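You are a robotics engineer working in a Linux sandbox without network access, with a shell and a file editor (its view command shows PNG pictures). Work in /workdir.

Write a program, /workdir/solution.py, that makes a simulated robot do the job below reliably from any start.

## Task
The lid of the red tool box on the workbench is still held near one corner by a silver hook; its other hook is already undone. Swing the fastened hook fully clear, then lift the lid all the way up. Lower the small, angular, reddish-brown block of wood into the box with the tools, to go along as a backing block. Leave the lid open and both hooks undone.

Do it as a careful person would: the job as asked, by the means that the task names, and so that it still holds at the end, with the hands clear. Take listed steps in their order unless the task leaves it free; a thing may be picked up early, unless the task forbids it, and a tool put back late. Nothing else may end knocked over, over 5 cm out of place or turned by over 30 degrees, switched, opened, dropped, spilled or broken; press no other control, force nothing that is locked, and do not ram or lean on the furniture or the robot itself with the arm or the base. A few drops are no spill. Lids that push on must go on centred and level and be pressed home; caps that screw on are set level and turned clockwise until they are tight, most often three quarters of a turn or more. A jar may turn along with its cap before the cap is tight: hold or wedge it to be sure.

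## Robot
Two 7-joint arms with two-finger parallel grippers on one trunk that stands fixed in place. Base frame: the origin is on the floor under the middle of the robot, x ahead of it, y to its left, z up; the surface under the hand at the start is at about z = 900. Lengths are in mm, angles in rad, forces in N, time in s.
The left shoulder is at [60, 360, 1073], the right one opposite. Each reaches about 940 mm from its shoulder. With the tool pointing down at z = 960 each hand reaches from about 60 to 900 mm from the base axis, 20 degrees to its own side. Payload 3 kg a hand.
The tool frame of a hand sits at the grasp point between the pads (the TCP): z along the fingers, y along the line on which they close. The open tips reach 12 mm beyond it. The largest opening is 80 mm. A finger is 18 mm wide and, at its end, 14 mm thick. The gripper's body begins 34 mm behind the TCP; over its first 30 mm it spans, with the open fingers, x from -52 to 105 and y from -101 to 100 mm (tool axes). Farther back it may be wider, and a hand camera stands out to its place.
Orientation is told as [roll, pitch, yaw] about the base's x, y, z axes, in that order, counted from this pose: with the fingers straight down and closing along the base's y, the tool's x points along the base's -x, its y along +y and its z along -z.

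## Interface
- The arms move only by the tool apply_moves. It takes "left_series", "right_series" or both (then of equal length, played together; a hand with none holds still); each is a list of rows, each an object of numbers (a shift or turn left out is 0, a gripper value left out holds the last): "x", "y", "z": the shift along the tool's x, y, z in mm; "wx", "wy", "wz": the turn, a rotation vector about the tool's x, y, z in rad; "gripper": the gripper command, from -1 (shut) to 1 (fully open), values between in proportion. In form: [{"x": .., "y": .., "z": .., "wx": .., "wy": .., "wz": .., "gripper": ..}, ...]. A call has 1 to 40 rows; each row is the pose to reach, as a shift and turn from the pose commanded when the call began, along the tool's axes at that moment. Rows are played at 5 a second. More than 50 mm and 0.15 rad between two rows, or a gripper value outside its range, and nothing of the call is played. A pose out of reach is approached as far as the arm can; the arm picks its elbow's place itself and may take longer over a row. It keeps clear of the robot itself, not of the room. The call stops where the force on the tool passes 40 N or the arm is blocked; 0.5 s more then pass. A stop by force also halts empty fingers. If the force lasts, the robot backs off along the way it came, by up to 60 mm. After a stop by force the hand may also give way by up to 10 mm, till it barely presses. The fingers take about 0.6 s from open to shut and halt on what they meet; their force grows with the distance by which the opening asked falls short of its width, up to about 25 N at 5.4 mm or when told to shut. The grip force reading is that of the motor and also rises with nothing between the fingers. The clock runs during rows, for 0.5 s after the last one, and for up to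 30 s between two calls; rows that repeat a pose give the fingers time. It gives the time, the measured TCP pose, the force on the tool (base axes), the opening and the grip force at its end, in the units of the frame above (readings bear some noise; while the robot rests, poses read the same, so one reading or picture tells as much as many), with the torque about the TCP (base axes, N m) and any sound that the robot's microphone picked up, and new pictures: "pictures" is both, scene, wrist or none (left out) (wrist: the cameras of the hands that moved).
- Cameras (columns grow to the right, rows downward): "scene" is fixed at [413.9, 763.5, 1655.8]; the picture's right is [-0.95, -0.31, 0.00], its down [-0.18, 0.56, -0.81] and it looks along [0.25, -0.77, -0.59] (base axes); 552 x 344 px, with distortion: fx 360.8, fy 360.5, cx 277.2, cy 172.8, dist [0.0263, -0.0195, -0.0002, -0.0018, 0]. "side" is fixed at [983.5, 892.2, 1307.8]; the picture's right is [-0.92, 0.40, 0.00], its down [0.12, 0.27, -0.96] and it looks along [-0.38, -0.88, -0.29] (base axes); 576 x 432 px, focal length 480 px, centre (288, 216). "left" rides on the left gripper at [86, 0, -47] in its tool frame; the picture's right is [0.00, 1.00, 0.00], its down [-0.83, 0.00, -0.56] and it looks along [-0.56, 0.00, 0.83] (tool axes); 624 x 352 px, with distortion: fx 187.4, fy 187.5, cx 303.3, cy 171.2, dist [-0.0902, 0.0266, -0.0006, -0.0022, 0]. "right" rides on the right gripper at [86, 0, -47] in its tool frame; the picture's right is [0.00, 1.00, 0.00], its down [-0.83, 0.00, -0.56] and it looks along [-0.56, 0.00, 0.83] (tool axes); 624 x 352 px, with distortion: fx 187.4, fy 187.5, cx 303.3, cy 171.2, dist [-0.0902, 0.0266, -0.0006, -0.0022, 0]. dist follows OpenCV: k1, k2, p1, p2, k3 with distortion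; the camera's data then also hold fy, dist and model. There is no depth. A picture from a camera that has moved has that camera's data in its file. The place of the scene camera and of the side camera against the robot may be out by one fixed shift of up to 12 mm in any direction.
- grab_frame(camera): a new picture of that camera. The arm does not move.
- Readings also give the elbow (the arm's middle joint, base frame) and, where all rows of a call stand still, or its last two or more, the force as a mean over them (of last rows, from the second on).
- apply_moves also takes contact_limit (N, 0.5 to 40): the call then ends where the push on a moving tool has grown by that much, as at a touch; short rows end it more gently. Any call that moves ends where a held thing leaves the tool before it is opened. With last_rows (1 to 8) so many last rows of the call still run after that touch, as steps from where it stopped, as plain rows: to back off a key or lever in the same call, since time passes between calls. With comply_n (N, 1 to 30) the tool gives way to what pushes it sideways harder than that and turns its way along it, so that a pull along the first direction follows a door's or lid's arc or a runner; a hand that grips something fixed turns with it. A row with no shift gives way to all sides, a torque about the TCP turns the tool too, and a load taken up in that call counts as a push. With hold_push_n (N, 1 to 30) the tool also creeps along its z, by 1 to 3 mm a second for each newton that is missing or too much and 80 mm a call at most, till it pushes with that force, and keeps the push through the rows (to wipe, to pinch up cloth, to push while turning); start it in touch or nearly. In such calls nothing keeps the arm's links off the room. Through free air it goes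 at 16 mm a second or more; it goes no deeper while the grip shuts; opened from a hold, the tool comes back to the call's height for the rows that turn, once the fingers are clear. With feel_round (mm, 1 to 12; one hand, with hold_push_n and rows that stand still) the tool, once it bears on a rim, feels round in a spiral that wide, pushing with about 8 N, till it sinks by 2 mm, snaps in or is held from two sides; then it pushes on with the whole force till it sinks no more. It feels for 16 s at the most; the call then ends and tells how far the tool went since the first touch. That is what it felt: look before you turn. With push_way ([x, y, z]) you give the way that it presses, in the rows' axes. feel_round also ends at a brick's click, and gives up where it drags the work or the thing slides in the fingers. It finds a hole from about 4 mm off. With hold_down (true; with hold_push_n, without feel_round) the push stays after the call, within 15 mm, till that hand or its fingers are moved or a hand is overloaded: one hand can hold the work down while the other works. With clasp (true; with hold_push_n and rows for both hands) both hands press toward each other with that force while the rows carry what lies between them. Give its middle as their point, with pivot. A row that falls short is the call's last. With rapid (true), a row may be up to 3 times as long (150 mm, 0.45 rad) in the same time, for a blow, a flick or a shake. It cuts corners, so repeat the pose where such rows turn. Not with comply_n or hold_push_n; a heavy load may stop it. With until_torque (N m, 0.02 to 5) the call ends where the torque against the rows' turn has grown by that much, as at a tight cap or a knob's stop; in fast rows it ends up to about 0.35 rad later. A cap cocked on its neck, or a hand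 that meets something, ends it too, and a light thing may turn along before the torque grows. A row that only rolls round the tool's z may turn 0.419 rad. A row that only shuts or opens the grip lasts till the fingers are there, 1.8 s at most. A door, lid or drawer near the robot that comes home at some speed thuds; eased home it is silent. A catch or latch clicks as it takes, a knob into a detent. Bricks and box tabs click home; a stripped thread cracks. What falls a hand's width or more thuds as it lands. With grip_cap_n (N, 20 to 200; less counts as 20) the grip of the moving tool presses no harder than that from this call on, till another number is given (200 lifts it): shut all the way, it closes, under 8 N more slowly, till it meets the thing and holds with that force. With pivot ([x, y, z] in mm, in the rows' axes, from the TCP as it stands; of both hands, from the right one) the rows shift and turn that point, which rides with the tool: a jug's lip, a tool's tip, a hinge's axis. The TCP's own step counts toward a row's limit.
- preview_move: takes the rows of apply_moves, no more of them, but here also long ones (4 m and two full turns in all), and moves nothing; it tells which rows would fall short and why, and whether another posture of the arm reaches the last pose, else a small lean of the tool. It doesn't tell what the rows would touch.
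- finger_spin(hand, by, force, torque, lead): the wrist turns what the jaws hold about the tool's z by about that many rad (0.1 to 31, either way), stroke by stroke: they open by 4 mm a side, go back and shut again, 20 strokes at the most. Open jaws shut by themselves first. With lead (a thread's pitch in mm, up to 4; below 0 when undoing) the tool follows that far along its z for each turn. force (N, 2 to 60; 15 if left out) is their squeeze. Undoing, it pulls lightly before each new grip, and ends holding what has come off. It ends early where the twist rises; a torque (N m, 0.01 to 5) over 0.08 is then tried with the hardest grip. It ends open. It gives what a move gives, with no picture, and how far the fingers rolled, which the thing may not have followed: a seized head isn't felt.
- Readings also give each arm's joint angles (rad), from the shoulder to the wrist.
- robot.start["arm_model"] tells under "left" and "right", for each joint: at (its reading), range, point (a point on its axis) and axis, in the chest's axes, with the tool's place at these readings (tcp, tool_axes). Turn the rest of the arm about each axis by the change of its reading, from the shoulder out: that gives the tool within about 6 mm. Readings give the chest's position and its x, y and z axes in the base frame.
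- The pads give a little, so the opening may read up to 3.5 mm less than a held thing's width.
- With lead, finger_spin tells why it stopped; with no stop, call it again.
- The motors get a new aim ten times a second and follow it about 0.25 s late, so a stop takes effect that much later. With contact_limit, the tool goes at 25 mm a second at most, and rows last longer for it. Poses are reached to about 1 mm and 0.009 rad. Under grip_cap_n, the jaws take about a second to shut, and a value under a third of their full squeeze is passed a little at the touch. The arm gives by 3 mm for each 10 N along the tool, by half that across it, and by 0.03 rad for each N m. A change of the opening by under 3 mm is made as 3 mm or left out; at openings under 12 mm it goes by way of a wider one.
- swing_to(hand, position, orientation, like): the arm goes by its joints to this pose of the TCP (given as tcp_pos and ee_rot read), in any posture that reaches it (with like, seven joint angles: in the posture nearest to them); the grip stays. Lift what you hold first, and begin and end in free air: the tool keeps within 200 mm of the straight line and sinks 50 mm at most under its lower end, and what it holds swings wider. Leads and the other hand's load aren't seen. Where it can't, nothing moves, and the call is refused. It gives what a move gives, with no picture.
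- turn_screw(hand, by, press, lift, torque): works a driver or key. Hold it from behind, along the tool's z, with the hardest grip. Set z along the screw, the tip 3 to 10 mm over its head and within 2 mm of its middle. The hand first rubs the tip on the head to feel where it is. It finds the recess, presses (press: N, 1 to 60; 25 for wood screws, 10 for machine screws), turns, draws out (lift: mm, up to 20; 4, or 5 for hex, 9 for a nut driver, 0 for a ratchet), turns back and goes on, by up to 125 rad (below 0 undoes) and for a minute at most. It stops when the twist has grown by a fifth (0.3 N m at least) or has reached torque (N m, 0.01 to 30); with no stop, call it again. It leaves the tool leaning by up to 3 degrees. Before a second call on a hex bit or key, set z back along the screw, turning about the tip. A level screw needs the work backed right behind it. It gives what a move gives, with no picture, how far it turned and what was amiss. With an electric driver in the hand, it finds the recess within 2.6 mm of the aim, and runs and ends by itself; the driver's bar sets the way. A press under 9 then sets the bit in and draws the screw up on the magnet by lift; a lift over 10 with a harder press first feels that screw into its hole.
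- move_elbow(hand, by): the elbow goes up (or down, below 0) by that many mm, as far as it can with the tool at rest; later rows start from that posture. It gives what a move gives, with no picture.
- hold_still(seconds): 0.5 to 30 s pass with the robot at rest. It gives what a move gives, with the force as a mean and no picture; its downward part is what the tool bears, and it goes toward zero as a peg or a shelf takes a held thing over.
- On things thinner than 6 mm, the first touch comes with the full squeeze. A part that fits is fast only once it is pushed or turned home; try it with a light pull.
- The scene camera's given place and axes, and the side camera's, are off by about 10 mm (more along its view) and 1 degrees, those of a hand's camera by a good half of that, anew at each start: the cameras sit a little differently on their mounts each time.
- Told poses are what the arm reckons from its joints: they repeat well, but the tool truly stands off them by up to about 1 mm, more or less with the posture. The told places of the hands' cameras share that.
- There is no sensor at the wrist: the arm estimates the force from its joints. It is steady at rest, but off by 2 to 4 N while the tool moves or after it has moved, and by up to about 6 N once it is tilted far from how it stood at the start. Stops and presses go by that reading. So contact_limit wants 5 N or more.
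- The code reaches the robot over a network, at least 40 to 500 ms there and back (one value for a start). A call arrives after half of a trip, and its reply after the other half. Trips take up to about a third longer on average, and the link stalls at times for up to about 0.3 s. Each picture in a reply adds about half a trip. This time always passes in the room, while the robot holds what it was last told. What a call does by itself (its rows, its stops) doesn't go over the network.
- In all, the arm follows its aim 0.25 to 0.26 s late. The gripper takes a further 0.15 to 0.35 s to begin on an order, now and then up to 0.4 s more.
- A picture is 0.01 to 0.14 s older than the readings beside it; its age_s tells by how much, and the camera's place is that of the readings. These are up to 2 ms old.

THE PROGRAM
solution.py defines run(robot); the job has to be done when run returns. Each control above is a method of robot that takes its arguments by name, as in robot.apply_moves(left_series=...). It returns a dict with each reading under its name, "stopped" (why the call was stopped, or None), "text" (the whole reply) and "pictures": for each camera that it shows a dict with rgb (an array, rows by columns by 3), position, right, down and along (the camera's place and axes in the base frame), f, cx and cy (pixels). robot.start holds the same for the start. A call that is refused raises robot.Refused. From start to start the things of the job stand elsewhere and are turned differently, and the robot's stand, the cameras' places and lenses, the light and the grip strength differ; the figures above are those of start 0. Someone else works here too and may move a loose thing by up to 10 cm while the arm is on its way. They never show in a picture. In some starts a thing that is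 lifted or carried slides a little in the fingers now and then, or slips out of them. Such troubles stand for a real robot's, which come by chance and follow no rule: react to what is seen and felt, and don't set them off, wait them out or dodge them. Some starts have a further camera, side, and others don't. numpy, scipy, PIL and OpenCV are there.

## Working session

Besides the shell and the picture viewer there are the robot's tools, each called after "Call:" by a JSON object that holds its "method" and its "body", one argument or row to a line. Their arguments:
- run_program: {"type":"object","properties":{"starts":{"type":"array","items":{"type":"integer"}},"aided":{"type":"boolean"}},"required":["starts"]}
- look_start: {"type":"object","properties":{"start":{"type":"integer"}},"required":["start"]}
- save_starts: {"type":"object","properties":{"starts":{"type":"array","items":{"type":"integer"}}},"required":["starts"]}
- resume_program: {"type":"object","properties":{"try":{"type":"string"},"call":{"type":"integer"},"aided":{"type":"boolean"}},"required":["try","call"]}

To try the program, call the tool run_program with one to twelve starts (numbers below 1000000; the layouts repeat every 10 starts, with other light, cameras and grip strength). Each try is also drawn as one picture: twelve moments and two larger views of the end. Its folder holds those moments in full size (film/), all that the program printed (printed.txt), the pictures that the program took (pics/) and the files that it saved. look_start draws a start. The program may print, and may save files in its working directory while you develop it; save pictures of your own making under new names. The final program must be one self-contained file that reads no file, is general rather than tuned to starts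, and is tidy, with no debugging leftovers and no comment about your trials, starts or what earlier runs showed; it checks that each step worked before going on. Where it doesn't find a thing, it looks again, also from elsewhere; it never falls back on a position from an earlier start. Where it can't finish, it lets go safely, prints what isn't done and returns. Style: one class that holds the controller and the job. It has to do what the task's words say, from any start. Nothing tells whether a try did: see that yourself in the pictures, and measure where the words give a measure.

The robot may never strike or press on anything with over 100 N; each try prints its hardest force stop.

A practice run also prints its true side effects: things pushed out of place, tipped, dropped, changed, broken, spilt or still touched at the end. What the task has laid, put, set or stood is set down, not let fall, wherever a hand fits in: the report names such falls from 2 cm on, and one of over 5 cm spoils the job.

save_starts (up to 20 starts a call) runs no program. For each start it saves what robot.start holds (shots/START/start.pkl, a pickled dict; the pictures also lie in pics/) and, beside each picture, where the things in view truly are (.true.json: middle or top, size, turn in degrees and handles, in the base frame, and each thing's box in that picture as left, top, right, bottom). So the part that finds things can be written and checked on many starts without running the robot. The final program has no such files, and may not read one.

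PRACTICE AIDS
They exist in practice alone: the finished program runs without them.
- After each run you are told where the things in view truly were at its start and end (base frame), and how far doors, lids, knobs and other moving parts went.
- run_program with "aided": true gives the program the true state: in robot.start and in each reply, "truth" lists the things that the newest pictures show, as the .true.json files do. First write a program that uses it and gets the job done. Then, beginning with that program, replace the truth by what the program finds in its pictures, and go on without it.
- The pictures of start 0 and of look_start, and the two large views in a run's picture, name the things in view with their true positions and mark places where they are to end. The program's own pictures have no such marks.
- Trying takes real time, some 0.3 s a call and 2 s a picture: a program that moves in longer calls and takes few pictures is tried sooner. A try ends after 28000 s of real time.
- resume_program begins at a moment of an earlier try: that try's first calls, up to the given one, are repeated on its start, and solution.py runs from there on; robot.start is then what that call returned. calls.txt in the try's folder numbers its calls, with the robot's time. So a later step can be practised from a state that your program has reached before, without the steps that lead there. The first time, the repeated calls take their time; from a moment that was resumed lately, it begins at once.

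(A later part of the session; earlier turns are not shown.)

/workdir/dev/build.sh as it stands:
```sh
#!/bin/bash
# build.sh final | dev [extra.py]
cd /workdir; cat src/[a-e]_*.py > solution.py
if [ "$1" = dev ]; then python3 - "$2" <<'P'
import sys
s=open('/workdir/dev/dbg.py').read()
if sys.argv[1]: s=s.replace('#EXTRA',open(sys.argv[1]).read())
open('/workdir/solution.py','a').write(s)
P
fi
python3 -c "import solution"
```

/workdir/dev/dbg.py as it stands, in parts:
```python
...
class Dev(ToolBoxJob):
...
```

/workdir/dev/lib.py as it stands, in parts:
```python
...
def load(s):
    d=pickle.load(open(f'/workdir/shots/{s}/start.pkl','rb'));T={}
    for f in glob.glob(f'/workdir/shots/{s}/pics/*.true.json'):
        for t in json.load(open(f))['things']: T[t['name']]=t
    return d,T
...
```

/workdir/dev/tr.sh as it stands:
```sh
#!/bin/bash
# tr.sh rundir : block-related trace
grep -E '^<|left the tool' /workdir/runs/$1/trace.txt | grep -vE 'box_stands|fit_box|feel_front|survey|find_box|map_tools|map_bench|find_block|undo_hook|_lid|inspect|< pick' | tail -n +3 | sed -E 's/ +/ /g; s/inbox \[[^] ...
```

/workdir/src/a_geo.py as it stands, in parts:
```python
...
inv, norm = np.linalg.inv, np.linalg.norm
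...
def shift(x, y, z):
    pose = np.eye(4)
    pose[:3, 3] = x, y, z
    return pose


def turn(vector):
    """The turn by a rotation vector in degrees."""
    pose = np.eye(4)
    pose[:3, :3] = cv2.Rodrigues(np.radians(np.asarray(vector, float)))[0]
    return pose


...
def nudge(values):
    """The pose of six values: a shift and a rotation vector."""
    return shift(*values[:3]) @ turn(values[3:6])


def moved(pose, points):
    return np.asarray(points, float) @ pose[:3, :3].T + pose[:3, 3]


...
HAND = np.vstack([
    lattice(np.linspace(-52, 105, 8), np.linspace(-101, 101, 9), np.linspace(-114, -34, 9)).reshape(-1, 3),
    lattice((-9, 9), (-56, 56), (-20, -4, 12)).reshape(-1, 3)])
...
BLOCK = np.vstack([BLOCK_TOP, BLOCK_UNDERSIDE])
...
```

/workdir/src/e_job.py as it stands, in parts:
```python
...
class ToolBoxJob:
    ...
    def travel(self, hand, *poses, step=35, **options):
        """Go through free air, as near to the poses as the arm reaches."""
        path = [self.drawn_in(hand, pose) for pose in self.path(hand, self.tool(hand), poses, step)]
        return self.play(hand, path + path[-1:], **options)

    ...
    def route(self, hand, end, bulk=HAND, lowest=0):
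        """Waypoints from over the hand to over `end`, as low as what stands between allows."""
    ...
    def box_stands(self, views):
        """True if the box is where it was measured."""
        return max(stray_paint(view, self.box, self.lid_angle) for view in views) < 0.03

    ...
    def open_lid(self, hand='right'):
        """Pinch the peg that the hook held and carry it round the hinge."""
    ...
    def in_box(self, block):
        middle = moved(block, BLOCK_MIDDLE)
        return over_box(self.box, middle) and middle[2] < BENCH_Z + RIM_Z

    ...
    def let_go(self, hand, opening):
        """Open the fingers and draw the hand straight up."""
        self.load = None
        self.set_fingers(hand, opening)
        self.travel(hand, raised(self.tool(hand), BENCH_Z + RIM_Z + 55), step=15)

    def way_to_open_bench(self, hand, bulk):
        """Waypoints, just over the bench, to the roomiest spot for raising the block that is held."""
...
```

Call:
{"method": "run_program", "body": {
  "starts": [40,41,42,43,44,45,46,47,48,49],
  "aided": true
}}

```text
start 40: the program ran to its end; ended at 274 s after 127 calls; force stops 0; side effects: none; picture: runs/015_start40/film.png
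truly, at the start (base frame, mm): right tool box hook middle [501.0, -145.0, 1007.0], turned to 0.0 degrees (shut 0.0, open 80.0); red tool box lid middle [659.0, -159.0, 1049.0], turned to -0.0 degrees (shut 0.0, open 105.0); mahogany offcut middle [882.0, 373.0, 933.0], turned -180.0 degrees; red tool box middle [659.0, -160.0, 957.0], turned -47.0 degrees; left tool box hook middle [637.0, -17.0, 988.0], turned to 80.0 degrees (shut 0.0, open 80.0)
truly, at the end (base frame, mm): right tool box hook middle [493.0, -154.0, 988.0], turned to 80.0 degrees (shut 0.0, open 80.0); red tool box lid middle [781.0, -290.0, 1118.0], turned to 105.0 degrees (shut 0.0, open 105.0); mahogany offcut middle [752.0, -75.0, 934.0], turned -142.0 degrees; red tool box middle [660.0, -160.0, 957.0], turned -47.0 degrees
truly, parts that move: right tool box hook turns from 0 (shut) to 80 (open) degrees: 0 at the start, 0 to 80 on the way, 80 at the end; red tool box lid turns from 0 (shut) to 105 (open) degrees: -0 at the start, -0 to 105 on the way, 105 at the end; left tool box hook turns from 0 (shut) to 80 (open) degrees: 80 at the start, 80 to 80 on the way, 80 at the end; outer handscrew handle turns from 0 (shut) to 360 (open) degrees: -0 at the start, -0 to -0 on the way, -0 at the end; blue bar clamp pad slides from 0 (shut) to 25 (open) mm: -0 at the start, -0 to -0 on the way, -0 at the end; handscrew jaw turns from -12 (shut) to 38 (open) degrees: -0 at the start, -0 to -0 on the way, -0 at the end; inner handscrew handle turns from 0 (shut) to 360 (open) degrees: -0 at the start, -0 to -0 on the way, 0 at the end; blue bar clamp jaw slides from 0 (shut) to 420 (open) mm: 0 at the start, 0 to 0 on the way, 0 at the end
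Done: both hooks are undone, the lid is open and the block is in the box.

start 41: the program ran to its end; ended at 227 s after 96 calls; force stops 0; side effects: none; picture: runs/015_start41/film.png
truly, at the start (base frame, mm): right tool box hook middle [455.0, -81.0, 1007.0], turned to 0.0 degrees (shut 0.0, open 80.0); red tool box lid middle [612.0, -65.0, 1049.0], turned to -0.0 degrees (shut 0.0, open 105.0); mahogany offcut middle [834.0, 302.0, 933.0], turned -115.0 degrees; red tool box middle [612.0, -65.0, 957.0], turned -36.0 degrees; left tool box hook middle [564.0, 71.0, 988.0], turned to 80.0 degrees (shut 0.0, open 80.0)
truly, at the end (base frame, mm): right tool box hook middle [447.0, -91.0, 988.0], turned to 80.0 degrees (shut 0.0, open 80.0); red tool box lid middle [756.0, -168.0, 1118.0], turned to 105.0 degrees (shut 0.0, open 105.0); mahogany offcut middle [681.0, 34.0, 934.0], turned -106.0 degrees; red tool box middle [612.0, -65.0, 957.0], turned -36.0 degrees
truly, parts that move: right tool box hook turns from 0 (shut) to 80 (open) degrees: 0 at the start, 0 to 80 on the way, 80 at the end; red tool box lid turns from 0 (shut) to 105 (open) degrees: -0 at the start, -0 to 105 on the way, 105 at the end; left tool box hook turns from 0 (shut) to 80 (open) degrees: 80 at the start, 80 to 80 on the way, 80 at the end; blue bar clamp pad slides from 0 (shut) to 25 (open) mm: -0 at the start, -0 to -0 on the way, -0 at the end; outer handscrew handle turns from 0 (shut) to 360 (open) degrees: -0 at the start, -0 to -0 on the way, -0 at the end; inner handscrew handle turns from 0 (shut) to 360 (open) degrees: -0 at the start, -0 to -0 on the way, 0 at the end; blue bar clamp jaw slides from 0 (shut) to 420 (open) mm: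 0 at the start, 0 to 0 on the way, 0 at the end; handscrew jaw turns from -12 (shut) to 38 (open) degrees: -0 at the start, -0 to -0 on the way, -0 at the end
Done: both hooks are undone, the lid is open and the block is in the box.

start 42: the program ran to its end; ended at 225 s after 96 calls; force stops 0; side effects: none; picture: runs/015_start42/film.png
truly, at the start (base frame, mm): right tool box hook middle [351.0, 22.0, 1007.0], turned to 0.0 degrees (shut 0.0, open 80.0); red tool box lid middle [501.0, -26.0, 1049.0], turned to -0.0 degrees (shut 0.0, open 105.0); mahogany offcut middle [834.0, 386.0, 933.0], turned -114.0 degrees; red tool box middle [501.0, -26.0, 957.0], turned -59.0 degrees; left tool box hook middle [511.0, 118.0, 988.0], turned to 80.0 degrees (shut 0.0, open 80.0)
truly, at the end (base frame, mm): right tool box hook middle [341.0, 17.0, 988.0], turned to 80.0 degrees (shut 0.0, open 80.0); red tool box lid middle [592.0, -178.0, 1118.0], turned to 105.0 degrees (shut 0.0, open 105.0); mahogany offcut middle [606.0, 39.0, 934.0], turned -144.0 degrees; red tool box middle [502.0, -26.0, 957.0], turned -59.0 degrees
truly, parts that move: right tool box hook turns from 0 (shut) to 80 (open) degrees: 0 at the start, 0 to 80 on the way, 80 at the end; red tool box lid turns from 0 (shut) to 105 (open) degrees: -0 at the start, -0 to 105 on the way, 105 at the end; left tool box hook turns from 0 (shut) to 80 (open) degrees: 80 at the start, 80 to 80 on the way, 80 at the end; blue bar clamp pad slides from 0 (shut) to 25 (open) mm: -0 at the start, -0 to -0 on the way, -0 at the end; outer handscrew handle turns from 0 (shut) to 360 (open) degrees: -0 at the start, -0 to -0 on the way, -0 at the end; blue bar clamp jaw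 slides from 0 (shut) to 420 (open) mm: 0 at the start, 0 to 0 on the way, 0 at the end; blue bar clamp handle turns from 0 (shut) to 360 (open) degrees: -0 at the start, -0 to -0 on the way, -0 at the end; handscrew jaw turns from -12 (shut) to 38 (open) degrees: -0 at the start, -0 to -0 on the way, -0 at the end
Done: both hooks are undone, the lid is open and the block is in the box.

start 43: the program ran to its end; ended at 250 s after 127 calls; force stops 0; side effects: none; picture: runs/015_start43/film.png
truly, at the start (base frame, mm): right tool box hook middle [554.0, -73.0, 1007.0], turned to 0.0 degrees (shut 0.0, open 80.0); red tool box lid middle [682.0, -166.0, 1049.0], turned to -0.0 degrees (shut 0.0, open 105.0); mahogany offcut middle [850.0, 255.0, 933.0], turned -149.0 degrees; red tool box middle [682.0, -166.0, 957.0], turned -77.0 degrees; left tool box hook middle [737.0, -32.0, 988.0], turned to 80.0 degrees (shut 0.0, open 80.0)
truly, at the end (base frame, mm): right tool box hook middle [541.0, -76.0, 988.0], turned to 80.0 degrees (shut 0.0, open 80.0); red tool box lid middle [720.0, -340.0, 1118.0], turned to 105.0 degrees (shut 0.0, open 105.0); mahogany offcut middle [803.0, -139.0, 934.0], turned -172.0 degrees; red tool box middle [681.0, -167.0, 957.0], turned -77.0 degrees
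truly, parts that move: right tool box hook turns from 0 (shut) to 80 (open) degrees: 0 at the start, 0 to 80 on the way, 80 at the end; red tool box lid turns from 0 (shut) to 105 (open) degrees: -0 at the start, -0 to 105 on the way, 105 at the end; left tool box hook turns from 0 (shut) to 80 (open) degrees: 80 at the start, 80 to 80 on the way, 80 at the end; outer handscrew handle turns from 0 (shut) to 360 (open) degrees: -0 at the start, -0 to -0 on the way, -0 at the end; handscrew jaw turns from -12 (shut) to 38 (open) degrees: -0 at the start, -0 to -0 on the way, -0 at the end; inner handscrew handle turns from 0 (shut) to 360 (open) degrees: -0 at the start, -0 to -0 on the way, 0 at the end; blue bar clamp pad slides from 0 (shut) to 25 (open) mm: -0 at the start, -0 to -0 on the way, -0 at the end; blue bar clamp jaw slides from 0 (shut) to 420 (open) mm: 0 at the start, 0 to 0 on the way, 0 at the end
Done: both hooks are undone, the lid is open and the block is in the box.

start 44: the program ran to its end; ended at 435 s after 189 calls; force stops 0; side effects: none; picture: runs/015_start44/film.png
truly, at the start (base frame, mm): right tool box hook middle [544.0, -219.0, 1007.0], turned to 0.0 degrees (shut 0.0, open 80.0); red tool box lid middle [699.0, -251.0, 1049.0], turned to -0.0 degrees (shut 0.0, open 105.0); mahogany offcut middle [835.0, 295.0, 933.0], turned -43.0 degrees; red tool box middle [699.0, -251.0, 957.0], turned -53.0 degrees; left tool box hook middle [693.0, -106.0, 988.0], turned to 80.0 degrees (shut 0.0, open 80.0)
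truly, at the end (base frame, mm): right tool box hook middle [534.0, -227.0, 988.0], turned to 80.0 degrees (shut 0.0, open 80.0); red tool box lid middle [806.0, -392.0, 1118.0], turned to 105.0 degrees (shut 0.0, open 105.0); mahogany offcut middle [797.0, -176.0, 934.0], turned -147.0 degrees; red tool box middle [699.0, -251.0, 957.0], turned -53.0 degrees
truly, parts that move: right tool box hook turns from 0 (shut) to 80 (open) degrees: 0 at the start, 0 to 80 on the way, 80 at the end; red tool box lid turns from 0 (shut) to 105 (open) degrees: -0 at the start, -0 to 105 on the way, 105 at the end; left tool box hook turns from 0 (shut) to 80 (open) degrees: 80 at the start, 80 to 80 on the way, 80 at the end; outer handscrew handle turns from 0 (shut) to 360 (open) degrees: -0 at the start, -0 to -0 on the way, -0 at the end; handscrew jaw turns from -12 (shut) to 38 (open) degrees: -0 at the start, -0 to -0 on the way, -0 at the end; inner handscrew handle turns from 0 (shut) to 360 (open) degrees: -0 at the start, -0 to -0 on the way, 0 at the end; blue bar clamp pad slides from 0 (shut) to 25 (open) mm: -0 at the start, -0 to -0 on the way, -0 at the end; blue bar clamp handle turns from 0 (shut) to 360 (open) degrees: -0 at the start, -0 to -0 on the way, -0 at the end
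Done: both hooks are undone, the lid is open and the block is in the box.

start 45: the program ran to its end; ended at 256 s after 126 calls; force stops 0; side effects: none; picture: runs/015_start45/film.png
truly, at the start (base frame, mm): right tool box hook middle [568.0, -108.0, 1007.0], turned to 0.0 degrees (shut 0.0, open 80.0); red tool box lid middle [715.0, -166.0, 1049.0], turned to -0.0 degrees (shut 0.0, open 105.0); mahogany offcut middle [917.0, 320.0, 933.0], turned -150.0 degrees; red tool box middle [715.0, -166.0, 957.0], turned -63.0 degrees; left tool box hook middle [734.0, -23.0, 988.0], turned to 80.0 degrees (shut 0.0, open 80.0)
truly, at the end (base frame, mm): right tool box hook middle [556.0, -115.0, 988.0], turned to 80.0 degrees (shut 0.0, open 80.0); red tool box lid middle [796.0, -324.0, 1118.0], turned to 105.0 degrees (shut 0.0, open 105.0); mahogany offcut middle [825.0, -109.0, 934.0], turned -152.0 degrees; red tool box middle [715.0, -166.0, 957.0], turned -63.0 degrees
truly, parts that move: right tool box hook turns from 0 (shut) to 80 (open) degrees: 0 at the start, 0 to 80 on the way, 80 at the end; red tool box lid turns from 0 (shut) to 105 (open) degrees: -0 at the start, -0 to 105 on the way, 105 at the end; left tool box hook turns from 0 (shut) to 80 (open) degrees: 80 at the start, 80 to 80 on the way, 80 at the end; outer handscrew handle turns from 0 (shut) to 360 (open) degrees: -0 at the start, -0 to -0 on the way, -0 at the end; handscrew jaw turns from -12 (shut) to 38 (open) degrees: -0 at the start, -0 to -0 on the way, -0 at the end; inner handscrew handle turns from 0 (shut) to 360 (open) degrees: -0 at the start, -0 to -0 on the way, 0 at the end; blue bar clamp pad slides from 0 (shut) to 25 (open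) mm: -0 at the start, -0 to -0 on the way, -0 at the end; blue bar clamp handle turns from 0 (shut) to 360 (open) degrees: -0 at the start, -0 to -0 on the way, -0 at the end
Done: both hooks are undone, the lid is open and the block is in the box.

start 46: the program ran to its end; ended at 252 s after 127 calls; force stops 0; side effects: none; picture: runs/015_start46/film.png
truly, at the start (base frame, mm): right tool box hook middle [556.0, -137.0, 1007.0], turned to 0.0 degrees (shut 0.0, open 80.0); red tool box lid middle [713.0, -125.0, 1049.0], turned to -0.0 degrees (shut 0.0, open 105.0); mahogany offcut middle [857.0, 372.0, 933.0], turned -137.0 degrees; red tool box middle [713.0, -125.0, 957.0], turned -37.0 degrees; left tool box hook middle [668.0, 12.0, 988.0], turned to 80.0 degrees (shut 0.0, open 80.0)
truly, at the end (base frame, mm): right tool box hook middle [549.0, -148.0, 988.0], turned to 80.0 degrees (shut 0.0, open 80.0); red tool box lid middle [856.0, -232.0, 1118.0], turned to 105.0 degrees (shut 0.0, open 105.0); mahogany offcut middle [787.0, -29.0, 934.0], turned -127.0 degrees; red tool box middle [714.0, -126.0, 957.0], turned -37.0 degrees
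truly, parts that move: right tool box hook turns from 0 (shut) to 80 (open) degrees: 0 at the start, 0 to 80 on the way, 80 at the end; red tool box lid turns from 0 (shut) to 105 (open) degrees: -0 at the start, -0 to 105 on the way, 105 at the end; left tool box hook turns from 0 (shut) to 80 (open) degrees: 80 at the start, 80 to 80 on the way, 80 at the end; outer handscrew handle turns from 0 (shut) to 360 (open) degrees: -0 at the start, -0 to -0 on the way, -0 at the end; blue bar clamp pad slides from 0 (shut) to 25 (open) mm: -0 at the start, -0 to -0 on the way, -0 at the end; handscrew jaw turns from -12 (shut) to 38 (open) degrees: -0 at the start, -0 to -0 on the way, -0 at the end; inner handscrew handle turns from 0 (shut) to 360 (open) degrees: -0 at the start, -0 to -0 on the way, 0 at the end; blue bar clamp jaw slides from 0 (shut) to 420 (open) mm: 0 at the start, 0 to 0 on the way, 0 at the end
Done: both hooks are undone, the lid is open and the block is in the box.

start 47: the program ran to its end; ended at 242 s after 127 calls; force stops 0; side effects: none; picture: runs/015_start47/film.png
truly, at the start (base frame, mm): right tool box hook middle [451.0, -213.0, 1007.0], turned to 0.0 degrees (shut 0.0, open 80.0); red tool box lid middle [606.0, -241.0, 1049.0], turned to -0.0 degrees (shut 0.0, open 105.0); mahogany offcut middle [847.0, 267.0, 933.0], turned -180.0 degrees; red tool box middle [607.0, -242.0, 957.0], turned -52.0 degrees; left tool box hook middle [598.0, -97.0, 988.0], turned to 80.0 degrees (shut 0.0, open 80.0)
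truly, at the end (base frame, mm): right tool box hook middle [441.0, -222.0, 988.0], turned to 80.0 degrees (shut 0.0, open 80.0); red tool box lid middle [717.0, -381.0, 1118.0], turned to 105.0 degrees (shut 0.0, open 105.0); mahogany offcut middle [706.0, -167.0, 934.0], turned -148.0 degrees; red tool box middle [607.0, -242.0, 957.0], turned -52.0 degrees
truly, parts that move: right tool box hook turns from 0 (shut) to 80 (open) degrees: 0 at the start, 0 to 80 on the way, 80 at the end; red tool box lid turns from 0 (shut) to 105 (open) degrees: -0 at the start, -0 to 105 on the way, 105 at the end; left tool box hook turns from 0 (shut) to 80 (open) degrees: 80 at the start, 80 to 80 on the way, 80 at the end; outer handscrew handle turns from 0 (shut) to 360 (open) degrees: -0 at the start, -0 to -0 on the way, -0 at the end; blue bar clamp pad slides from 0 (shut) to 25 (open) mm: -0 at the start, -0 to -0 on the way, -0 at the end; handscrew jaw turns from -12 (shut) to 38 (open) degrees: -0 at the start, -0 to -0 on the way, -0 at the end; inner handscrew handle turns from 0 (shut) to 360 (open) degrees: -0 at the start, -0 to -0 on the way, 0 at the end; blue bar clamp jaw slides from 0 (shut) to 420 (open) mm: 0 at the start, 0 to 0 on the way, 0 at the end
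Done: both hooks are undone, the lid is open and the block is in the box.

start 48: the program ran to its end; ended at 265 s after 115 calls; force stops 0; side effects: none; picture: runs/015_start48/film.png
truly, at the start (base frame, mm): right tool box hook middle [537.0, -20.0, 1007.0], turned to 0.0 degrees (shut 0.0, open 80.0); red tool box lid middle [681.0, -87.0, 1049.0], turned to -0.0 degrees (shut 0.0, open 105.0); mahogany offcut middle [918.0, 338.0, 933.0], turned -180.0 degrees; red tool box middle [681.0, -87.0, 957.0], turned -66.0 degrees; left tool box hook middle [709.0, 55.0, 988.0], turned to 80.0 degrees (shut 0.0, open 80.0)
truly, at the end (base frame, mm): right tool box hook middle [526.0, -25.0, 988.0], turned to 80.0 degrees (shut 0.0, open 80.0); red tool box lid middle [752.0, -249.0, 1118.0], turned to 105.0 degrees (shut 0.0, open 105.0); mahogany offcut middle [792.0, -37.0, 934.0], turned -156.0 degrees; red tool box middle [681.0, -87.0, 957.0], turned -66.0 degrees
truly, parts that move: right tool box hook turns from 0 (shut) to 80 (open) degrees: 0 at the start, 0 to 80 on the way, 80 at the end; red tool box lid turns from 0 (shut) to 105 (open) degrees: -0 at the start, -0 to 105 on the way, 105 at the end; left tool box hook turns from 0 (shut) to 80 (open) degrees: 80 at the start, 80 to 80 on the way, 80 at the end; outer handscrew handle turns from 0 (shut) to 360 (open) degrees: -0 at the start, -0 to -0 on the way, -0 at the end; inner handscrew handle turns from 0 (shut) to 360 (open) degrees: -0 at the start, -0 to -0 on the way, 0 at the end; handscrew jaw turns from -12 (shut) to 38 (open) degrees: -0 at the start, -0 to -0 on the way, -0 at the end; blue bar clamp pad slides from 0 (shut) to 25 (open) mm: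 -0 at the start, -0 to -0 on the way, -0 at the end; blue bar clamp jaw slides from 0 (shut) to 420 (open) mm: 0 at the start, 0 to 0 on the way, 0 at the end
Done: both hooks are undone, the lid is open and the block is in the box.

start 49: the program ran to its end; ended at 197 s after 96 calls; force stops 0; side effects: none; picture: runs/015_start49/film.png
truly, at the start (base frame, mm): right tool box hook middle [322.0, -108.0, 1007.0], turned to 0.0 degrees (shut 0.0, open 80.0); red tool box lid middle [480.0, -114.0, 1049.0], turned to -0.0 degrees (shut 0.0, open 105.0); mahogany offcut middle [811.0, 309.0, 933.0], turned 62.0 degrees; red tool box middle [480.0, -114.0, 957.0], turned -43.0 degrees; left tool box hook middle [450.0, 28.0, 988.0], turned to 80.0 degrees (shut 0.0, open 80.0); fret spacing card middle [741.0, 106.0, 902.0], turned 163.0 degrees
truly, at the end (base frame, mm): right tool box hook middle [314.0, -117.0, 988.0], turned to 80.0 degrees (shut 0.0, open 80.0); red tool box lid middle [609.0, -235.0, 1118.0], turned to 105.0 degrees (shut 0.0, open 105.0); mahogany offcut middle [568.0, -23.0, 934.0], turned -139.0 degrees; red tool box middle [481.0, -114.0, 957.0], turned -43.0 degrees
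truly, parts that move: right tool box hook turns from 0 (shut) to 80 (open) degrees: 0 at the start, 0 to 80 on the way, 80 at the end; red tool box lid turns from 0 (shut) to 105 (open) degrees: -0 at the start, -0 to 105 on the way, 105 at the end; left tool box hook turns from 0 (shut) to 80 (open) degrees: 80 at the start, 80 to 80 on the way, 80 at the end; blue bar clamp pad slides from 0 (shut) to 25 (open) mm: -0 at the start, -0 to -0 on the way, -0 at the end; blue bar clamp jaw slides from 0 (shut) to 420 (open) mm: 0 at the start, 0 to 0 on the way, 0 at the end; blue bar clamp handle turns from 0 (shut) to 360 (open) degrees: -0 at the start, -0 to -0 on the way, -0 at the end; grey bar clamp handle turns from 0 (shut) to 360 (open) degrees: 0 at the start, 0 to 0 on the way, 0 at the end; grey bar clamp pad slides from 0 (shut) to 25 (open) mm: 0 at the start, 0 to 0 on the way, 0 at the end
Done: both hooks are undone, the lid is open and the block is in the box.
```

```bash
cd /workdir; for s in 44 48; do echo == $s; dev/tr.sh 015_start$s | grep -E 'plan|way_to|left the|None|touch|deliver.*False'; done; cat > dev/sum.sh <<'E'
#!/bin/bash
# sum.sh NNN : anomalies per start
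for d in /workdir/runs/$1_start*; do t=$d/trace.txt
echo "$(basename $d) plans $(grep -c '^< plan' $t) slips $(grep -c 'left the tool' $t) None $(grep -cE '^< (examine|follow).*None' $t) touch $(grep '^< touch' $t | sed 's/.*past//' | tr -d '\n') hooks $(grep '^< inspect' $t | cut -d' ' -f4,5) again $(grep -c '^< find_box_again' $t) stops $(grep -v 'left the tool' $t | grep -c stopped) held $(grep 'held err' $t | sed -E 's/.*axes\) (\[[^]]*\]).*tilt.: ([0-9]+).*/\1 \2/; s/ +/ /g' | tr '\n' ' ') side $(grep -c "'side'" $t)"; done
E
chmod +x dev/sum.sh; dev/sum.sh 015
```

```text
== 44
< plan (17.8s) left cost 4.36 w 53.0 pitch 5 target(box) [-281.5 143.5 0. 0. 0. 72.9]
< follow_block None truth [793. 219. 902. 0. 0. -45.] tilt 0
< plan (13.0s) left cost 5.32 w 53.0 pitch 0 target(box) [-281.5 143.5 0. 0. 0. 72.9]
 [90] 208.6 left n=3 p[795.7 223.4 976.2] F[0.2 0.9 0.1] op 43.8  stopped in row 3 (left hand): the held thing left the tool
< deliver (0.0s) [644.4 59.5 900. 0. 0. 20. ]  err [ -9.4 -219.1 -2. 0. 0. 62. ] tilt 0 -> False
< plan (16.7s) left cost 6.32 w 53.0 pitch 0 target(box) [-281.5 143.5 0. 0. 0. 72.9]
 [112] 264.2 left n=14 p[712. 133.7 975.8] F[1. 0.2 0.3] op 0.0  stopped in row 7 (left hand): the held thing left the tool
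< deliver (0.0s) [644.4 59.5 900. 0. 0. 20. ]  err [ -96.5 -105.1 -2. 0. 0. 27. ] tilt 1 -> False
< plan (15.2s) left cost 7.32 w 53.0 pitch 0 target(box) [-281.5 143.5 0. 0. 0. 72.9]
< touch (0.0s) past -1.1
< plan (8.8s) right cost 1.43 w 53.6 pitch 15 target(box) [ -0.3 124.8 4. -0. -0. -95. ]
< way_to_open_bench (0.0s) 2 to [660.4 59. 975.9] free [137.9]
< touch (0.0s) past 0.1
== 48
< plan (12.7s) left cost 4.01 w 54.9 pitch 36 target(box) [ -2.3 122.6 4. -0. -0. -90. ]
< follow_block None truth [ 873. 263. 902. -0. -0. -178.] tilt 0
< plan (9.5s) left cost 3.93 w 54.9 pitch 36 target(box) [ -2.3 122.6 4. -0. -0. -90. ]
< way_to_open_bench (0.0s) 2 to [931. 280.5 980.5] free [83.]
< touch (0.0s) past -1.9
015_start40 plans 2 slips 0 None 0 touch  0.4 -0.8 -0.1 -1.2 hooks [73.4 74.1] again 0 stops 10 held [ 1.4 0.3 -0.3] 0 [-0.4 -0.2 1.3] 0  side 5
015_start41 plans 1 slips 0 None 0 touch  0.9 0.2 -3.4 hooks [73.6 74.4] again 0 stops 7 held [ 0.7 -0.9 2.9] 0  side 3
015_start42 plans 1 slips 0 None 0 touch  0.7 -0.3 -2.0 hooks [72.8 73.1] again 0 stops 7 held [-0.8 0.7 3.7] 4  side 3
015_start43 plans 2 slips 0 None 0 touch  -0.7 -2.5 2.0 -0.3 hooks [72.7 76.8] again 0 stops 10 held [-1.8 -1.5 -1.7] 0 [ 0.7 -0.5 -1.4] 1  side 5
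015_start44 plans 5 slips 2 None 1 touch  -0.4 -1.9 -1.1 0.1 hooks [74.7 75.6] again 0 stops 9 held [1.3 0.9 2. ] 0 [1.4 0.8 0.2] 0  side 8
015_start45 plans 2 slips 0 None 0 touch  -0.2 -0.3 -0.7 -1.5 hooks [71.3 75.2] again 0 stops 9 held [-0.4 -0.7 1. ] 1 [ 1. -0.5 1.7] 0  side 5
015_start46 plans 2 slips 0 None 0 touch  0.2 -1.2 0.1 -0.4 hooks [74.8 74.2] again 0 stops 10 held [ 0.9 -0.9 0.3] 0 [-1.1 0.4 0.1] 0  side 5
015_start47 plans 2 slips 0 None 0 touch  -0.6 -2.4 -3.5 -0.4 hooks [73.1 76. again 0 stops 10 held [2. 0.2 0.9] 0 [1.1 0. 1.1] 1  side 5
015_start48 plans 2 slips 0 None 1 touch  1.1 0.3 -1.9 hooks [73.8 77.5] again 0 stops 8 held [-4.2 0.3 0.3] 0  side 4
015_start49 plans 1 slips 0 None 0 touch  1.8 -0.8 -1.8 hooks [71.1 74.6] again 0 stops 7 held [-3.1 -0.2 2.5] 1  side 3
```

```bash
cd /workdir; cat > dev/e6.py <<'E'
MODES={659:'side',612:'boxdrop',501:'repick',682:'boxdrop',699:'shift',715:'side',713:'shift',607:'boxdrop',681:'side',480:'side'}
_init=Dev.__init__
def __init__(s,robot):
    x=robot.truth['red tool box']['centre'][0];s.mode=MODES[min(MODES,key=lambda k:abs(k-x))];s.fired=set()
    robot.start=dict(robot.start);robot.start['pictures']={k:v for k,v in robot.start['pictures'].items() if k!='side'}
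    _init(s,robot);print('< mode',s.mode)
Dev.__init__=__init__
def once(s,key):
    if key in s.fired: return False
    s.fired.add(key);return True
_deliver=Dev.deliver
def deliver(s,target):
    hand=s.load.hand;bulk=np.vstack([HAND,moved(s.load.held,BLOCK)])
    if s.mode=='side' and once(s,'side'):
        s.travel(hand,*s.way_to_open_bench(hand,bulk),step=15)
        s.travel(hand,shift(0,0,25)@s.tool(hand),step=15)
        s.travel(hand,s.tool(hand)@turn(X*(42 if s.tool(hand)[:2,1]@[1,-1]>0 else -42)),step=15)
        s.let_go(hand,80);return False
    if s.mode=='boxdrop' and s.in_box(target) and once(s,'drop'):
        tool=shift(*s.box[:3,1]*-70+Z*75)@target@inv(s.load.held)
        s.travel(hand,*s.route(hand,tool,bulk,1100),tool,step=20);s.let_go(hand,80);return False
    r=_deliver(s,target)
    if s.mode=='repick' and s.in_box(target) and once(s,'re'): return False
    if s.mode=='shift' and once(s,'after'): s.box=s.box@nudge([-50,-60,0,0,0,3])
    return r
Dev.deliver=deliver
def shifted(name,v):
    f=getattr(Dev,name)
    def g(s,*a,**k):
        if s.mode=='shift' and once(s,name): s.box=s.box@nudge(v)
        return f(s,*a,**k)
    setattr(Dev,name,g)
shifted('undo_hook',[-50,70,0,0,0,4]);shifted('open_lid',[-15,-80,0,0,0,-3]);shifted('map_tools',[-30,60,0,0,0,-3])
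E
dev/build.sh dev dev/e6.py
```

```text
(no output)
```

Call:
{"method": "run_program", "body": {
  "starts": [50,51,52,53,54,59],
  "aided": true
}}

```text
start 50: the program ran to its end; ended at 358 s after 143 calls; force stops 0; side effects: none; picture: runs/016_start50/film.png
truly, at the start (base frame, mm): right tool box hook middle [501.0, -145.0, 1007.0], turned to 0.0 degrees (shut 0.0, open 80.0); red tool box lid middle [659.0, -159.0, 1049.0], turned to -0.0 degrees (shut 0.0, open 105.0); mahogany offcut middle [882.0, 373.0, 933.0], turned -180.0 degrees; red tool box middle [659.0, -160.0, 957.0], turned -47.0 degrees; left tool box hook middle [637.0, -17.0, 988.0], turned to 80.0 degrees (shut 0.0, open 80.0)
truly, at the end (base frame, mm): right tool box hook middle [492.0, -154.0, 988.0], turned to 80.0 degrees (shut 0.0, open 80.0); red tool box lid middle [781.0, -289.0, 1118.0], turned to 105.0 degrees (shut 0.0, open 105.0); mahogany offcut middle [749.0, -73.0, 934.0], turned -141.0 degrees; red tool box middle [659.0, -160.0, 957.0], turned -47.0 degrees
truly, parts that move: right tool box hook turns from 0 (shut) to 80 (open) degrees: 0 at the start, 0 to 80 on the way, 80 at the end; red tool box lid turns from 0 (shut) to 105 (open) degrees: -0 at the start, -0 to 105 on the way, 105 at the end; left tool box hook turns from 0 (shut) to 80 (open) degrees: 80 at the start, 80 to 80 on the way, 80 at the end; outer handscrew handle turns from 0 (shut) to 360 (open) degrees: -0 at the start, -0 to -0 on the way, -0 at the end; blue bar clamp pad slides from 0 (shut) to 25 (open) mm: -0 at the start, -0 to -0 on the way, -0 at the end; handscrew jaw turns from -12 (shut) to 38 (open) degrees: -0 at the start, -0 to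 -0 on the way, -0 at the end; inner handscrew handle turns from 0 (shut) to 360 (open) degrees: -0 at the start, -0 to -0 on the way, 0 at the end; blue bar clamp jaw slides from 0 (shut) to 420 (open) mm: 0 at the start, 0 to 0 on the way, 0 at the end
< mode side
Done: both hooks are undone, the lid is open and the block is in the box.

start 51: the program ran to its end; ended at 187 s after 80 calls; force stops 0; side effects: offcut was dropped, not set down; picture: runs/016_start51/film.png
truly, at the start (base frame, mm): right tool box hook middle [455.0, -81.0, 1007.0], turned to 0.0 degrees (shut 0.0, open 80.0); red tool box lid middle [612.0, -65.0, 1049.0], turned to -0.0 degrees (shut 0.0, open 105.0); mahogany offcut middle [834.0, 302.0, 933.0], turned -115.0 degrees; red tool box middle [612.0, -65.0, 957.0], turned -36.0 degrees; left tool box hook middle [564.0, 71.0, 988.0], turned to 80.0 degrees (shut 0.0, open 80.0)
truly, at the end (base frame, mm): right tool box hook middle [448.0, -91.0, 988.0], turned to 80.0 degrees (shut 0.0, open 80.0); red tool box lid middle [756.0, -168.0, 1118.0], turned to 105.0 degrees (shut 0.0, open 105.0); mahogany offcut middle [638.0, -6.0, 942.0], turned -99.0 degrees; red tool box middle [613.0, -65.0, 957.0], turned -36.0 degrees
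truly, parts that move: right tool box hook turns from 0 (shut) to 80 (open) degrees: 0 at the start, 0 to 80 on the way, 80 at the end; red tool box lid turns from 0 (shut) to 105 (open) degrees: -0 at the start, -0 to 105 on the way, 105 at the end; left tool box hook turns from 0 (shut) to 80 (open) degrees: 80 at the start, 80 to 80 on the way, 80 at the end; blue bar clamp pad slides from 0 (shut) to 25 (open) mm: -0 at the start, -0 to -0 on the way, -0 at the end; outer handscrew handle turns from 0 (shut) to 360 (open) degrees: -0 at the start, -0 to -0 on the way, -0 at the end; inner handscrew handle turns from 0 (shut) to 360 (open) degrees: -0 at the start, -0 to -0 on the way, 0 at the end; blue bar clamp jaw slides from 0 (shut) to 420 (open) mm: 0 at the start, 0 to 0 on the way, 0 at the end; handscrew jaw turns from -12 (shut) to 38 (open) degrees: -0 at the start, -0 to -0 on the way, -0 at the end
< mode boxdrop
Not done: lowering the block into the box (no hand can take the block from where it lies, though that is in the box).

start 52: the program ran to its end; ended at 267 s after 101 calls; force stops 0; side effects: none; picture: runs/016_start52/film.png
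truly, at the start (base frame, mm): right tool box hook middle [351.0, 22.0, 1007.0], turned to 0.0 degrees (shut 0.0, open 80.0); red tool box lid middle [501.0, -26.0, 1049.0], turned to -0.0 degrees (shut 0.0, open 105.0); mahogany offcut middle [834.0, 386.0, 933.0], turned -114.0 degrees; red tool box middle [501.0, -26.0, 957.0], turned -59.0 degrees; left tool box hook middle [511.0, 118.0, 988.0], turned to 80.0 degrees (shut 0.0, open 80.0)
truly, at the end (base frame, mm): right tool box hook middle [340.0, 16.0, 988.0], turned to 80.0 degrees (shut 0.0, open 80.0); red tool box lid middle [592.0, -178.0, 1118.0], turned to 105.0 degrees (shut 0.0, open 105.0); mahogany offcut middle [603.0, 27.0, 937.0], turned -113.0 degrees; red tool box middle [502.0, -26.0, 957.0], turned -59.0 degrees
truly, parts that move: right tool box hook turns from 0 (shut) to 80 (open) degrees: 0 at the start, 0 to 80 on the way, 80 at the end; red tool box lid turns from 0 (shut) to 105 (open) degrees: -0 at the start, -0 to 105 on the way, 105 at the end; left tool box hook turns from 0 (shut) to 80 (open) degrees: 80 at the start, 80 to 80 on the way, 80 at the end; blue bar clamp pad slides from 0 (shut) to 25 (open) mm: -0 at the start, -0 to -0 on the way, -0 at the end; outer handscrew handle turns from 0 (shut) to 360 (open) degrees: -0 at the start, -0 to -0 on the way, -0 at the end; blue bar clamp jaw slides from 0 (shut) to 420 (open) mm: 0 at the start, 0 to 0 on the way, 0 at the end; blue bar clamp handle turns from 0 (shut) to 360 (open) degrees: -0 at the start, -0 to -0 on the way, -0 at the end; grey bar clamp handle turns from 0 (shut) to 360 (open) degrees: 0 at the start, 0 to 0 on the way, 0 at the end
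< mode repick
Not done: lowering the block into the box (no hand can take the block from where it lies, though that is in the box).

start 53: the program ran to its end; ended at 251 s after 110 calls; force stops 0; side effects: none; picture: runs/016_start53/film.png
truly, at the start (base frame, mm): right tool box hook middle [554.0, -73.0, 1007.0], turned to 0.0 degrees (shut 0.0, open 80.0); red tool box lid middle [682.0, -166.0, 1049.0], turned to -0.0 degrees (shut 0.0, open 105.0); mahogany offcut middle [850.0, 255.0, 933.0], turned -149.0 degrees; red tool box middle [682.0, -166.0, 957.0], turned -77.0 degrees; left tool box hook middle [737.0, -32.0, 988.0], turned to 80.0 degrees (shut 0.0, open 80.0)
truly, at the end (base frame, mm): right tool box hook middle [542.0, -76.0, 988.0], turned to 80.0 degrees (shut 0.0, open 80.0); red tool box lid middle [722.0, -339.0, 1118.0], turned to 105.0 degrees (shut 0.0, open 105.0); mahogany offcut middle [755.0, -199.0, 945.0], turned -165.0 degrees; red tool box middle [683.0, -167.0, 957.0], turned -77.0 degrees
truly, parts that move: right tool box hook turns from 0 (shut) to 80 (open) degrees: 0 at the start, 0 to 80 on the way, 80 at the end; red tool box lid turns from 0 (shut) to 105 (open) degrees: -0 at the start, -0 to 105 on the way, 105 at the end; left tool box hook turns from 0 (shut) to 80 (open) degrees: 80 at the start, 80 to 80 on the way, 80 at the end; outer handscrew handle turns from 0 (shut) to 360 (open) degrees: -0 at the start, -0 to -0 on the way, -0 at the end; handscrew jaw turns from -12 (shut) to 38 (open) degrees: -0 at the start, -0 to -0 on the way, -0 at the end; inner handscrew handle turns from 0 (shut) to 360 (open) degrees: -0 at the start, -0 to -0 on the way, 0 at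 the end; blue bar clamp pad slides from 0 (shut) to 25 (open) mm: -0 at the start, -0 to -0 on the way, -0 at the end; blue bar clamp jaw slides from 0 (shut) to 420 (open) mm: 0 at the start, 0 to 0 on the way, 0 at the end
< mode boxdrop
Not done: lowering the block into the box (no hand can take the block from where it lies, though that is in the box).

start 54: the program ran to its end; ended at 357 s after 164 calls; force stops 0; side effects: none; picture: runs/016_start54/film.png
truly, at the start (base frame, mm): right tool box hook middle [544.0, -219.0, 1007.0], turned to 0.0 degrees (shut 0.0, open 80.0); red tool box lid middle [699.0, -251.0, 1049.0], turned to -0.0 degrees (shut 0.0, open 105.0); mahogany offcut middle [835.0, 295.0, 933.0], turned -43.0 degrees; red tool box middle [699.0, -251.0, 957.0], turned -53.0 degrees
truly, at the end (base frame, mm): right tool box hook middle [533.0, -228.0, 988.0], turned to 80.0 degrees (shut 0.0, open 80.0); red tool box lid middle [806.0, -392.0, 1118.0], turned to 105.0 degrees (shut 0.0, open 105.0); mahogany offcut middle [742.0, -195.0, 940.0], turned 148.0 degrees; red tool box middle [699.0, -251.0, 957.0], turned -53.0 degrees
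truly, parts that move: right tool box hook turns from 0 (shut) to 80 (open) degrees: 0 at the start, 0 to 80 on the way, 80 at the end; red tool box lid turns from 0 (shut) to 105 (open) degrees: -0 at the start, -0 to 105 on the way, 105 at the end; left tool box hook turns from 0 (shut) to 80 (open) degrees: 80 at the start, 80 to 80 on the way, 80 at the end; outer handscrew handle turns from 0 (shut) to 360 (open) degrees: -0 at the start, -0 to -0 on the way, -0 at the end; handscrew jaw turns from -12 (shut) to 38 (open) degrees: -0 at the start, -0 to -0 on the way, -0 at the end; inner handscrew handle turns from 0 (shut) to 360 (open) degrees: -0 at the start, -0 to -0 on the way, 0 at the end; blue bar clamp pad slides from 0 (shut) to 25 (open) mm: -0 at the start, -0 to -0 on the way, -0 at the end; blue bar clamp handle turns from 0 (shut) to 360 (open) degrees: -0 at the start, -0 to -0 on the way, -0 at the end
< mode shift
Done: both hooks are undone, the lid is open and the block is in the box.

start 59: the program ran to its end; ended at 300 s after 141 calls; force stops 0; side effects: none; picture: runs/016_start59/film.png
truly, at the start (base frame, mm): right tool box hook middle [322.0, -108.0, 1007.0], turned to 0.0 degrees (shut 0.0, open 80.0); red tool box lid middle [480.0, -114.0, 1049.0], turned to -0.0 degrees (shut 0.0, open 105.0); mahogany offcut middle [811.0, 309.0, 933.0], turned 62.0 degrees; red tool box middle [480.0, -114.0, 957.0], turned -43.0 degrees; left tool box hook middle [450.0, 28.0, 988.0], turned to 80.0 degrees (shut 0.0, open 80.0)
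truly, at the end (base frame, mm): right tool box hook middle [313.0, -120.0, 988.0], turned to 80.0 degrees (shut 0.0, open 80.0); red tool box lid middle [610.0, -236.0, 1118.0], turned to 105.0 degrees (shut 0.0, open 105.0); mahogany offcut middle [562.0, -28.0, 936.0], turned -107.0 degrees; red tool box middle [480.0, -115.0, 957.0], turned -43.0 degrees
truly, parts that move: right tool box hook turns from 0 (shut) to 80 (open) degrees: 0 at the start, 0 to 80 on the way, 80 at the end; red tool box lid turns from 0 (shut) to 105 (open) degrees: -0 at the start, -0 to 105 on the way, 105 at the end; left tool box hook turns from 0 (shut) to 80 (open) degrees: 80 at the start, 80 to 80 on the way, 80 at the end; blue bar clamp pad slides from 0 (shut) to 25 (open) mm: -0 at the start, -0 to -0 on the way, -0 at the end; blue bar clamp jaw slides from 0 (shut) to 420 (open) mm: 0 at the start, 0 to 0 on the way, 0 at the end; blue bar clamp handle turns from 0 (shut) to 360 (open) degrees: -0 at the start, -0 to -0 on the way, -0 at the end; grey bar clamp handle turns from 0 (shut) to 360 (open) degrees: 0 at the start, 0 to 0 on the way, 0 at the end; grey bar clamp pad slides from 0 (shut) to 25 (open) mm: 0 at the start, 0 to 0 on the way, 0 at the end
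< mode side
Done: both hooks are undone, the lid is open and the block is in the box.
```

```bash
cd /workdir; for s in 50 51 52 53 59; do echo == $s; dev/tr.sh 016_start$s 150 | grep -E 'plan|examine|None|touch|held' | sed -E "s/\{'name.*'yaw'/yaw/; s/\([0-9.]+s\)//" ; done; echo == 54;  grep -E '^< (find_box_again|plan|touch|map_tools|measure_lid|undo)|box_stands.*False' runs/016_start54/trace.txt | cut -c1-130
```

```text
== 50
< examine  at [883.6 367.2 934. ] [883.5 373.9 902.4 -0. 0.1 179.5]  err [-1.5 -0.9 0.4 0.1 0. -0.5] tilt 0
< plan  left cost 5.45 w 53.4 pitch 15 target(box) [-208.4 193.2 0.5 0. 0. 166.9]
< examine  at [ 779.2 188.1 1060.4] [ 766.2 192.5 907.1 59. 21. -130.2]  err [-24.6 0.9 35.1 0.8 48.7 -1.8] tilt 51
< plan  left cost 12.02 w 53.6 pitch 21 target(box) [-225.7 259. 0.5 -0. -0. -133.1]
< held err (tool axes) [ 0.3 0.1 -0.7] yaw: -179.0, 'tilt':
< touch  past 1.1
< examine  at [ 694. 182. 1057.9] [ 697.9 182.1 899.8 0. -0.1 -178.8]  err [-0.9 -1.1 -0.2 0. 0. -0.8] tilt 0
< plan  right cost 2.70 w 53.6 pitch 20 target(box) [ -2.3 124.8 4. -0. -0. -95. ]
< held err (tool axes) [1. 1.2 0.5] yaw: -141.0, 'tilt': 0
< touch  past -0.8
< examine  at [ 756. -72. 1057.7] [ 751.6 -73.1 902.7 -0. -0.1 -141.7]  err [-2. 1.7 -1.3 0.1 -0. -0.7] tilt 0
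== 51
< examine  at [846.1 297.9 934. ] [ 834.6 302. 903.8 0.1 0. -115.2]  err [-0.3 0.5 1.8 0. 0.1 -0.2] tilt 0
< plan  left cost 3.10 w 53.0 pitch 10 target(box) [ -4.7 120.1 4. 0. 0. -65. ]
< examine  at [ 640.4 -16.3 1058.3] [635. -0.6 904.9 0. -0.1 -95.9]  err [-4.9 -3.8 8.9 0.1 -0. 3.1] tilt 18
== 52
< examine  at [838.7 381.1 934. ] [ 834.9 385.2 902.9 0.1 0.1 -114.3]  err [ 0.3 1.2 0.9 0. 0.1 -0.3] tilt 0
< plan  left cost 2.66 w 53.0 pitch 5 target(box) [ -4.7 119.7 4. 0. 0. -65. ]
< held err (tool axes) [-0.3 0.1 2.3] yaw: -123.0, 'tilt': 
< touch  past -2.7
< examine  at [ 606.8 41. 1057.7] [ 605.8 38. 905. 0.1 0. -121.4]  err [-0.1 2. 1. -0. 0.1 1.6] tilt 0
< plan  left cost 7.80 w 53.8 pitch 36 target(box) [ -2.4 120.1 4. 0. 0. -65. ]
 [93] 237.2 left n=9 p[ 603. 36. 1047.1] F[-0.9 -1. -1.8] op 3.3  stopped in row 5 (left hand): the held thing left the tool
< examine  at [ 610. 41.8 1035.1] [ 605.3 26. 908. -0. 0.2 -113.8]  err [ 0. 2.5 5. -0.1 0. -0.8] tilt 6
== 53
< examine  at [854.9 249.4 934. ] [ 850.6 255.7 904.4 0.1 0. -149.1]  err [-0.9 -0.3 2.4 0. 0. -0.1] tilt 0
< plan  left cost 4.55 w 53.0 pitch 10 target(box) [-241.6 70.5 -0.3 -0. -0. -162.6]
< held err (tool axes) [ 1.6 -0.2 0.8] yaw: 121.0, 'tilt': 1
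< touch  past -1.0
< examine  at [ 700.4 79.2 1058.1] [700.6 86.3 901.2 -0. 0. 120.9]  err [-0.6 -1.5 1.2 0. 0. -0.1] tilt 0
< plan  right cost 1.47 w 53.6 pitch 15 target(box) [ -0.3 124.8 4. -0. -0. -95. ]
< examine  at [ 741.9 -157. 1057.8] [ 742. -172.7 943.7 -11.7 115.5 -112.1]  err [ 5.8 -28.8 29.7 -90.5 2.7 9.1] tilt 90
== 59
< examine  at [807.1 306.4 934. ] [809.9 309.1 902.7 0. 0. 61.9]  err [-0.5 1. 0.7 0. 0. -0.1] tilt 0
< plan  left cost 1.28 w 53.6 pitch 15 target(box) [ -2.3 124.8 4. -0. -0. -95. ]
< examine  at [ 612.5 147.9 1061.4] [612.1 124.6 900.3 0. 0.1 72.7]  err [ 0.3 1.1 0.3 0.1 0. -0.3] tilt 0
< plan  left cost 3.21 w 53.0 pitch 15 target(box) [ -0.7 120.1 4. 0. 0. -65. ]
< held err (tool axes) [ 1.3 -0.8 0.6] yaw: -107.0, 'tilt'
< touch  past -3.0
< examine  at [ 563.6 -23.9 1058. ] [ 573.5 -33.6 907.9 7.5 -11.7 -105.6]  err [ 2. 12.6 3.9 12. -0.8 0.9] tilt 3
== 54
< find_box_again (3.1s) box err [-0.7 -0.6  0.   0.   0.   0. ]
< touch (0.0s) past -0.6
< undo_hook (3.5s) [77.9 78.3] 0 [80.0, -0.0, 80.0]
< find_box_again (2.6s) box err [ 0.6 -1.5  0.   0.   0.  -0.1]
< touch (0.0s) past -1.6
< measure_lid (0.2s) [77.9 78.3] 105 [80.0, 105.0, 80.0] -> True
< map_tools (0.1s) 
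< box_stands (0.0s) [('scene', 0.087)] -> False
< find_box_again (3.6s) box err [-0.3 -0.8  0.   0.   0.   0.1]
< plan (11.5s) left cost 2.85 w 53.0 pitch 5 target(box) [-231.7    6.6    0.     0.     0.    32.7]
< plan (11.3s) left cost 3.82 w 53.0 pitch 0 target(box) [-240.   -37.4    0.     0.     0.    32.7]
< touch (0.0s) past -0.7
< box_stands (0.0s) [('scene', 0.376)] -> False
< find_box_again (3.3s) box err [-0.4 -0.3  0.   0.   0.  -0.4]
< plan (11.2s) right cost 0.10 w 53.0 pitch 0 target(box) [ -20.    64.9    4.    -0.    -0.  -155. ]
< touch (0.0s) past -9.5
< measure_lid (0.1s) [73.8 77.4] 105 [80.0, 105.0, 80.0] -> True
```

```bash
cd /workdir; python3 - <<'E'
import glob,re,numpy as np
np.set_printoptions(precision=3,suppress=True,linewidth=170)
H,O,S,BS,F,W,BE,UH=[],[],[],[],[],[],[],[]
for f in sorted(glob.glob('runs/01[1-5]_*/trace.txt')):
    t=open(f).read()
    H+=[float(x) for x in re.findall(r'< undo_hook \S+ \[\s*(\S+)',t)]
    UH+=[t.count('> feel_front')]
    for m in re.findall(r'> open_lid(.*?)< open_lid',t,re.S): O+=[float(x) for x in re.findall(r'n=1 .* op (\S+)',m) if float(x)<15][:1]
    S+=[float(x) for x in re.findall(r'< fit_box \S+ share (\S+)',t)]
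    BS+=[float(x) for l in re.findall(r'< box_stands.*',t) for x in re.findall(r"', ([0-9.]+)\)",l)]
    for w,rest in re.findall(r'< plan .*? w (\S+)(.*?)< pick',t,re.S):
        o=re.findall(r'n=1 .* op (\S+)',rest)
        if o and float(o[0])<70: W.append(float(o[0])-float(w))
    BE+=[np.abs(np.array(x.split(),float)[:2]).max() for x in re.findall(r'< survey \S+ box err \[(.*?)\]',t)]
for n,v in dict(hook=H,feels=UH,peg=O,share=S,stray=BS,width=W,boxerr=BE).items(): print(n,len(v),np.percentile(v,[0,5,50,95,100]))
E
```

```text
hook 30 [75.6  76.78 77.75 79.11 79.7 ]
feels 30 [2.   2.   2.   4.75 7.  ]
peg 30 [6.5   6.545 6.7   6.9   6.9  ]
share 153 [0.5   0.566 0.81  1.22  1.32 ]
stray 502 [0.    0.    0.    0.007 0.027]
width 53 [-1.4 -0.1  0.5  1.3  1.6]
boxerr 30 [0.1  0.3  0.6  1.61 1.7 ]
```

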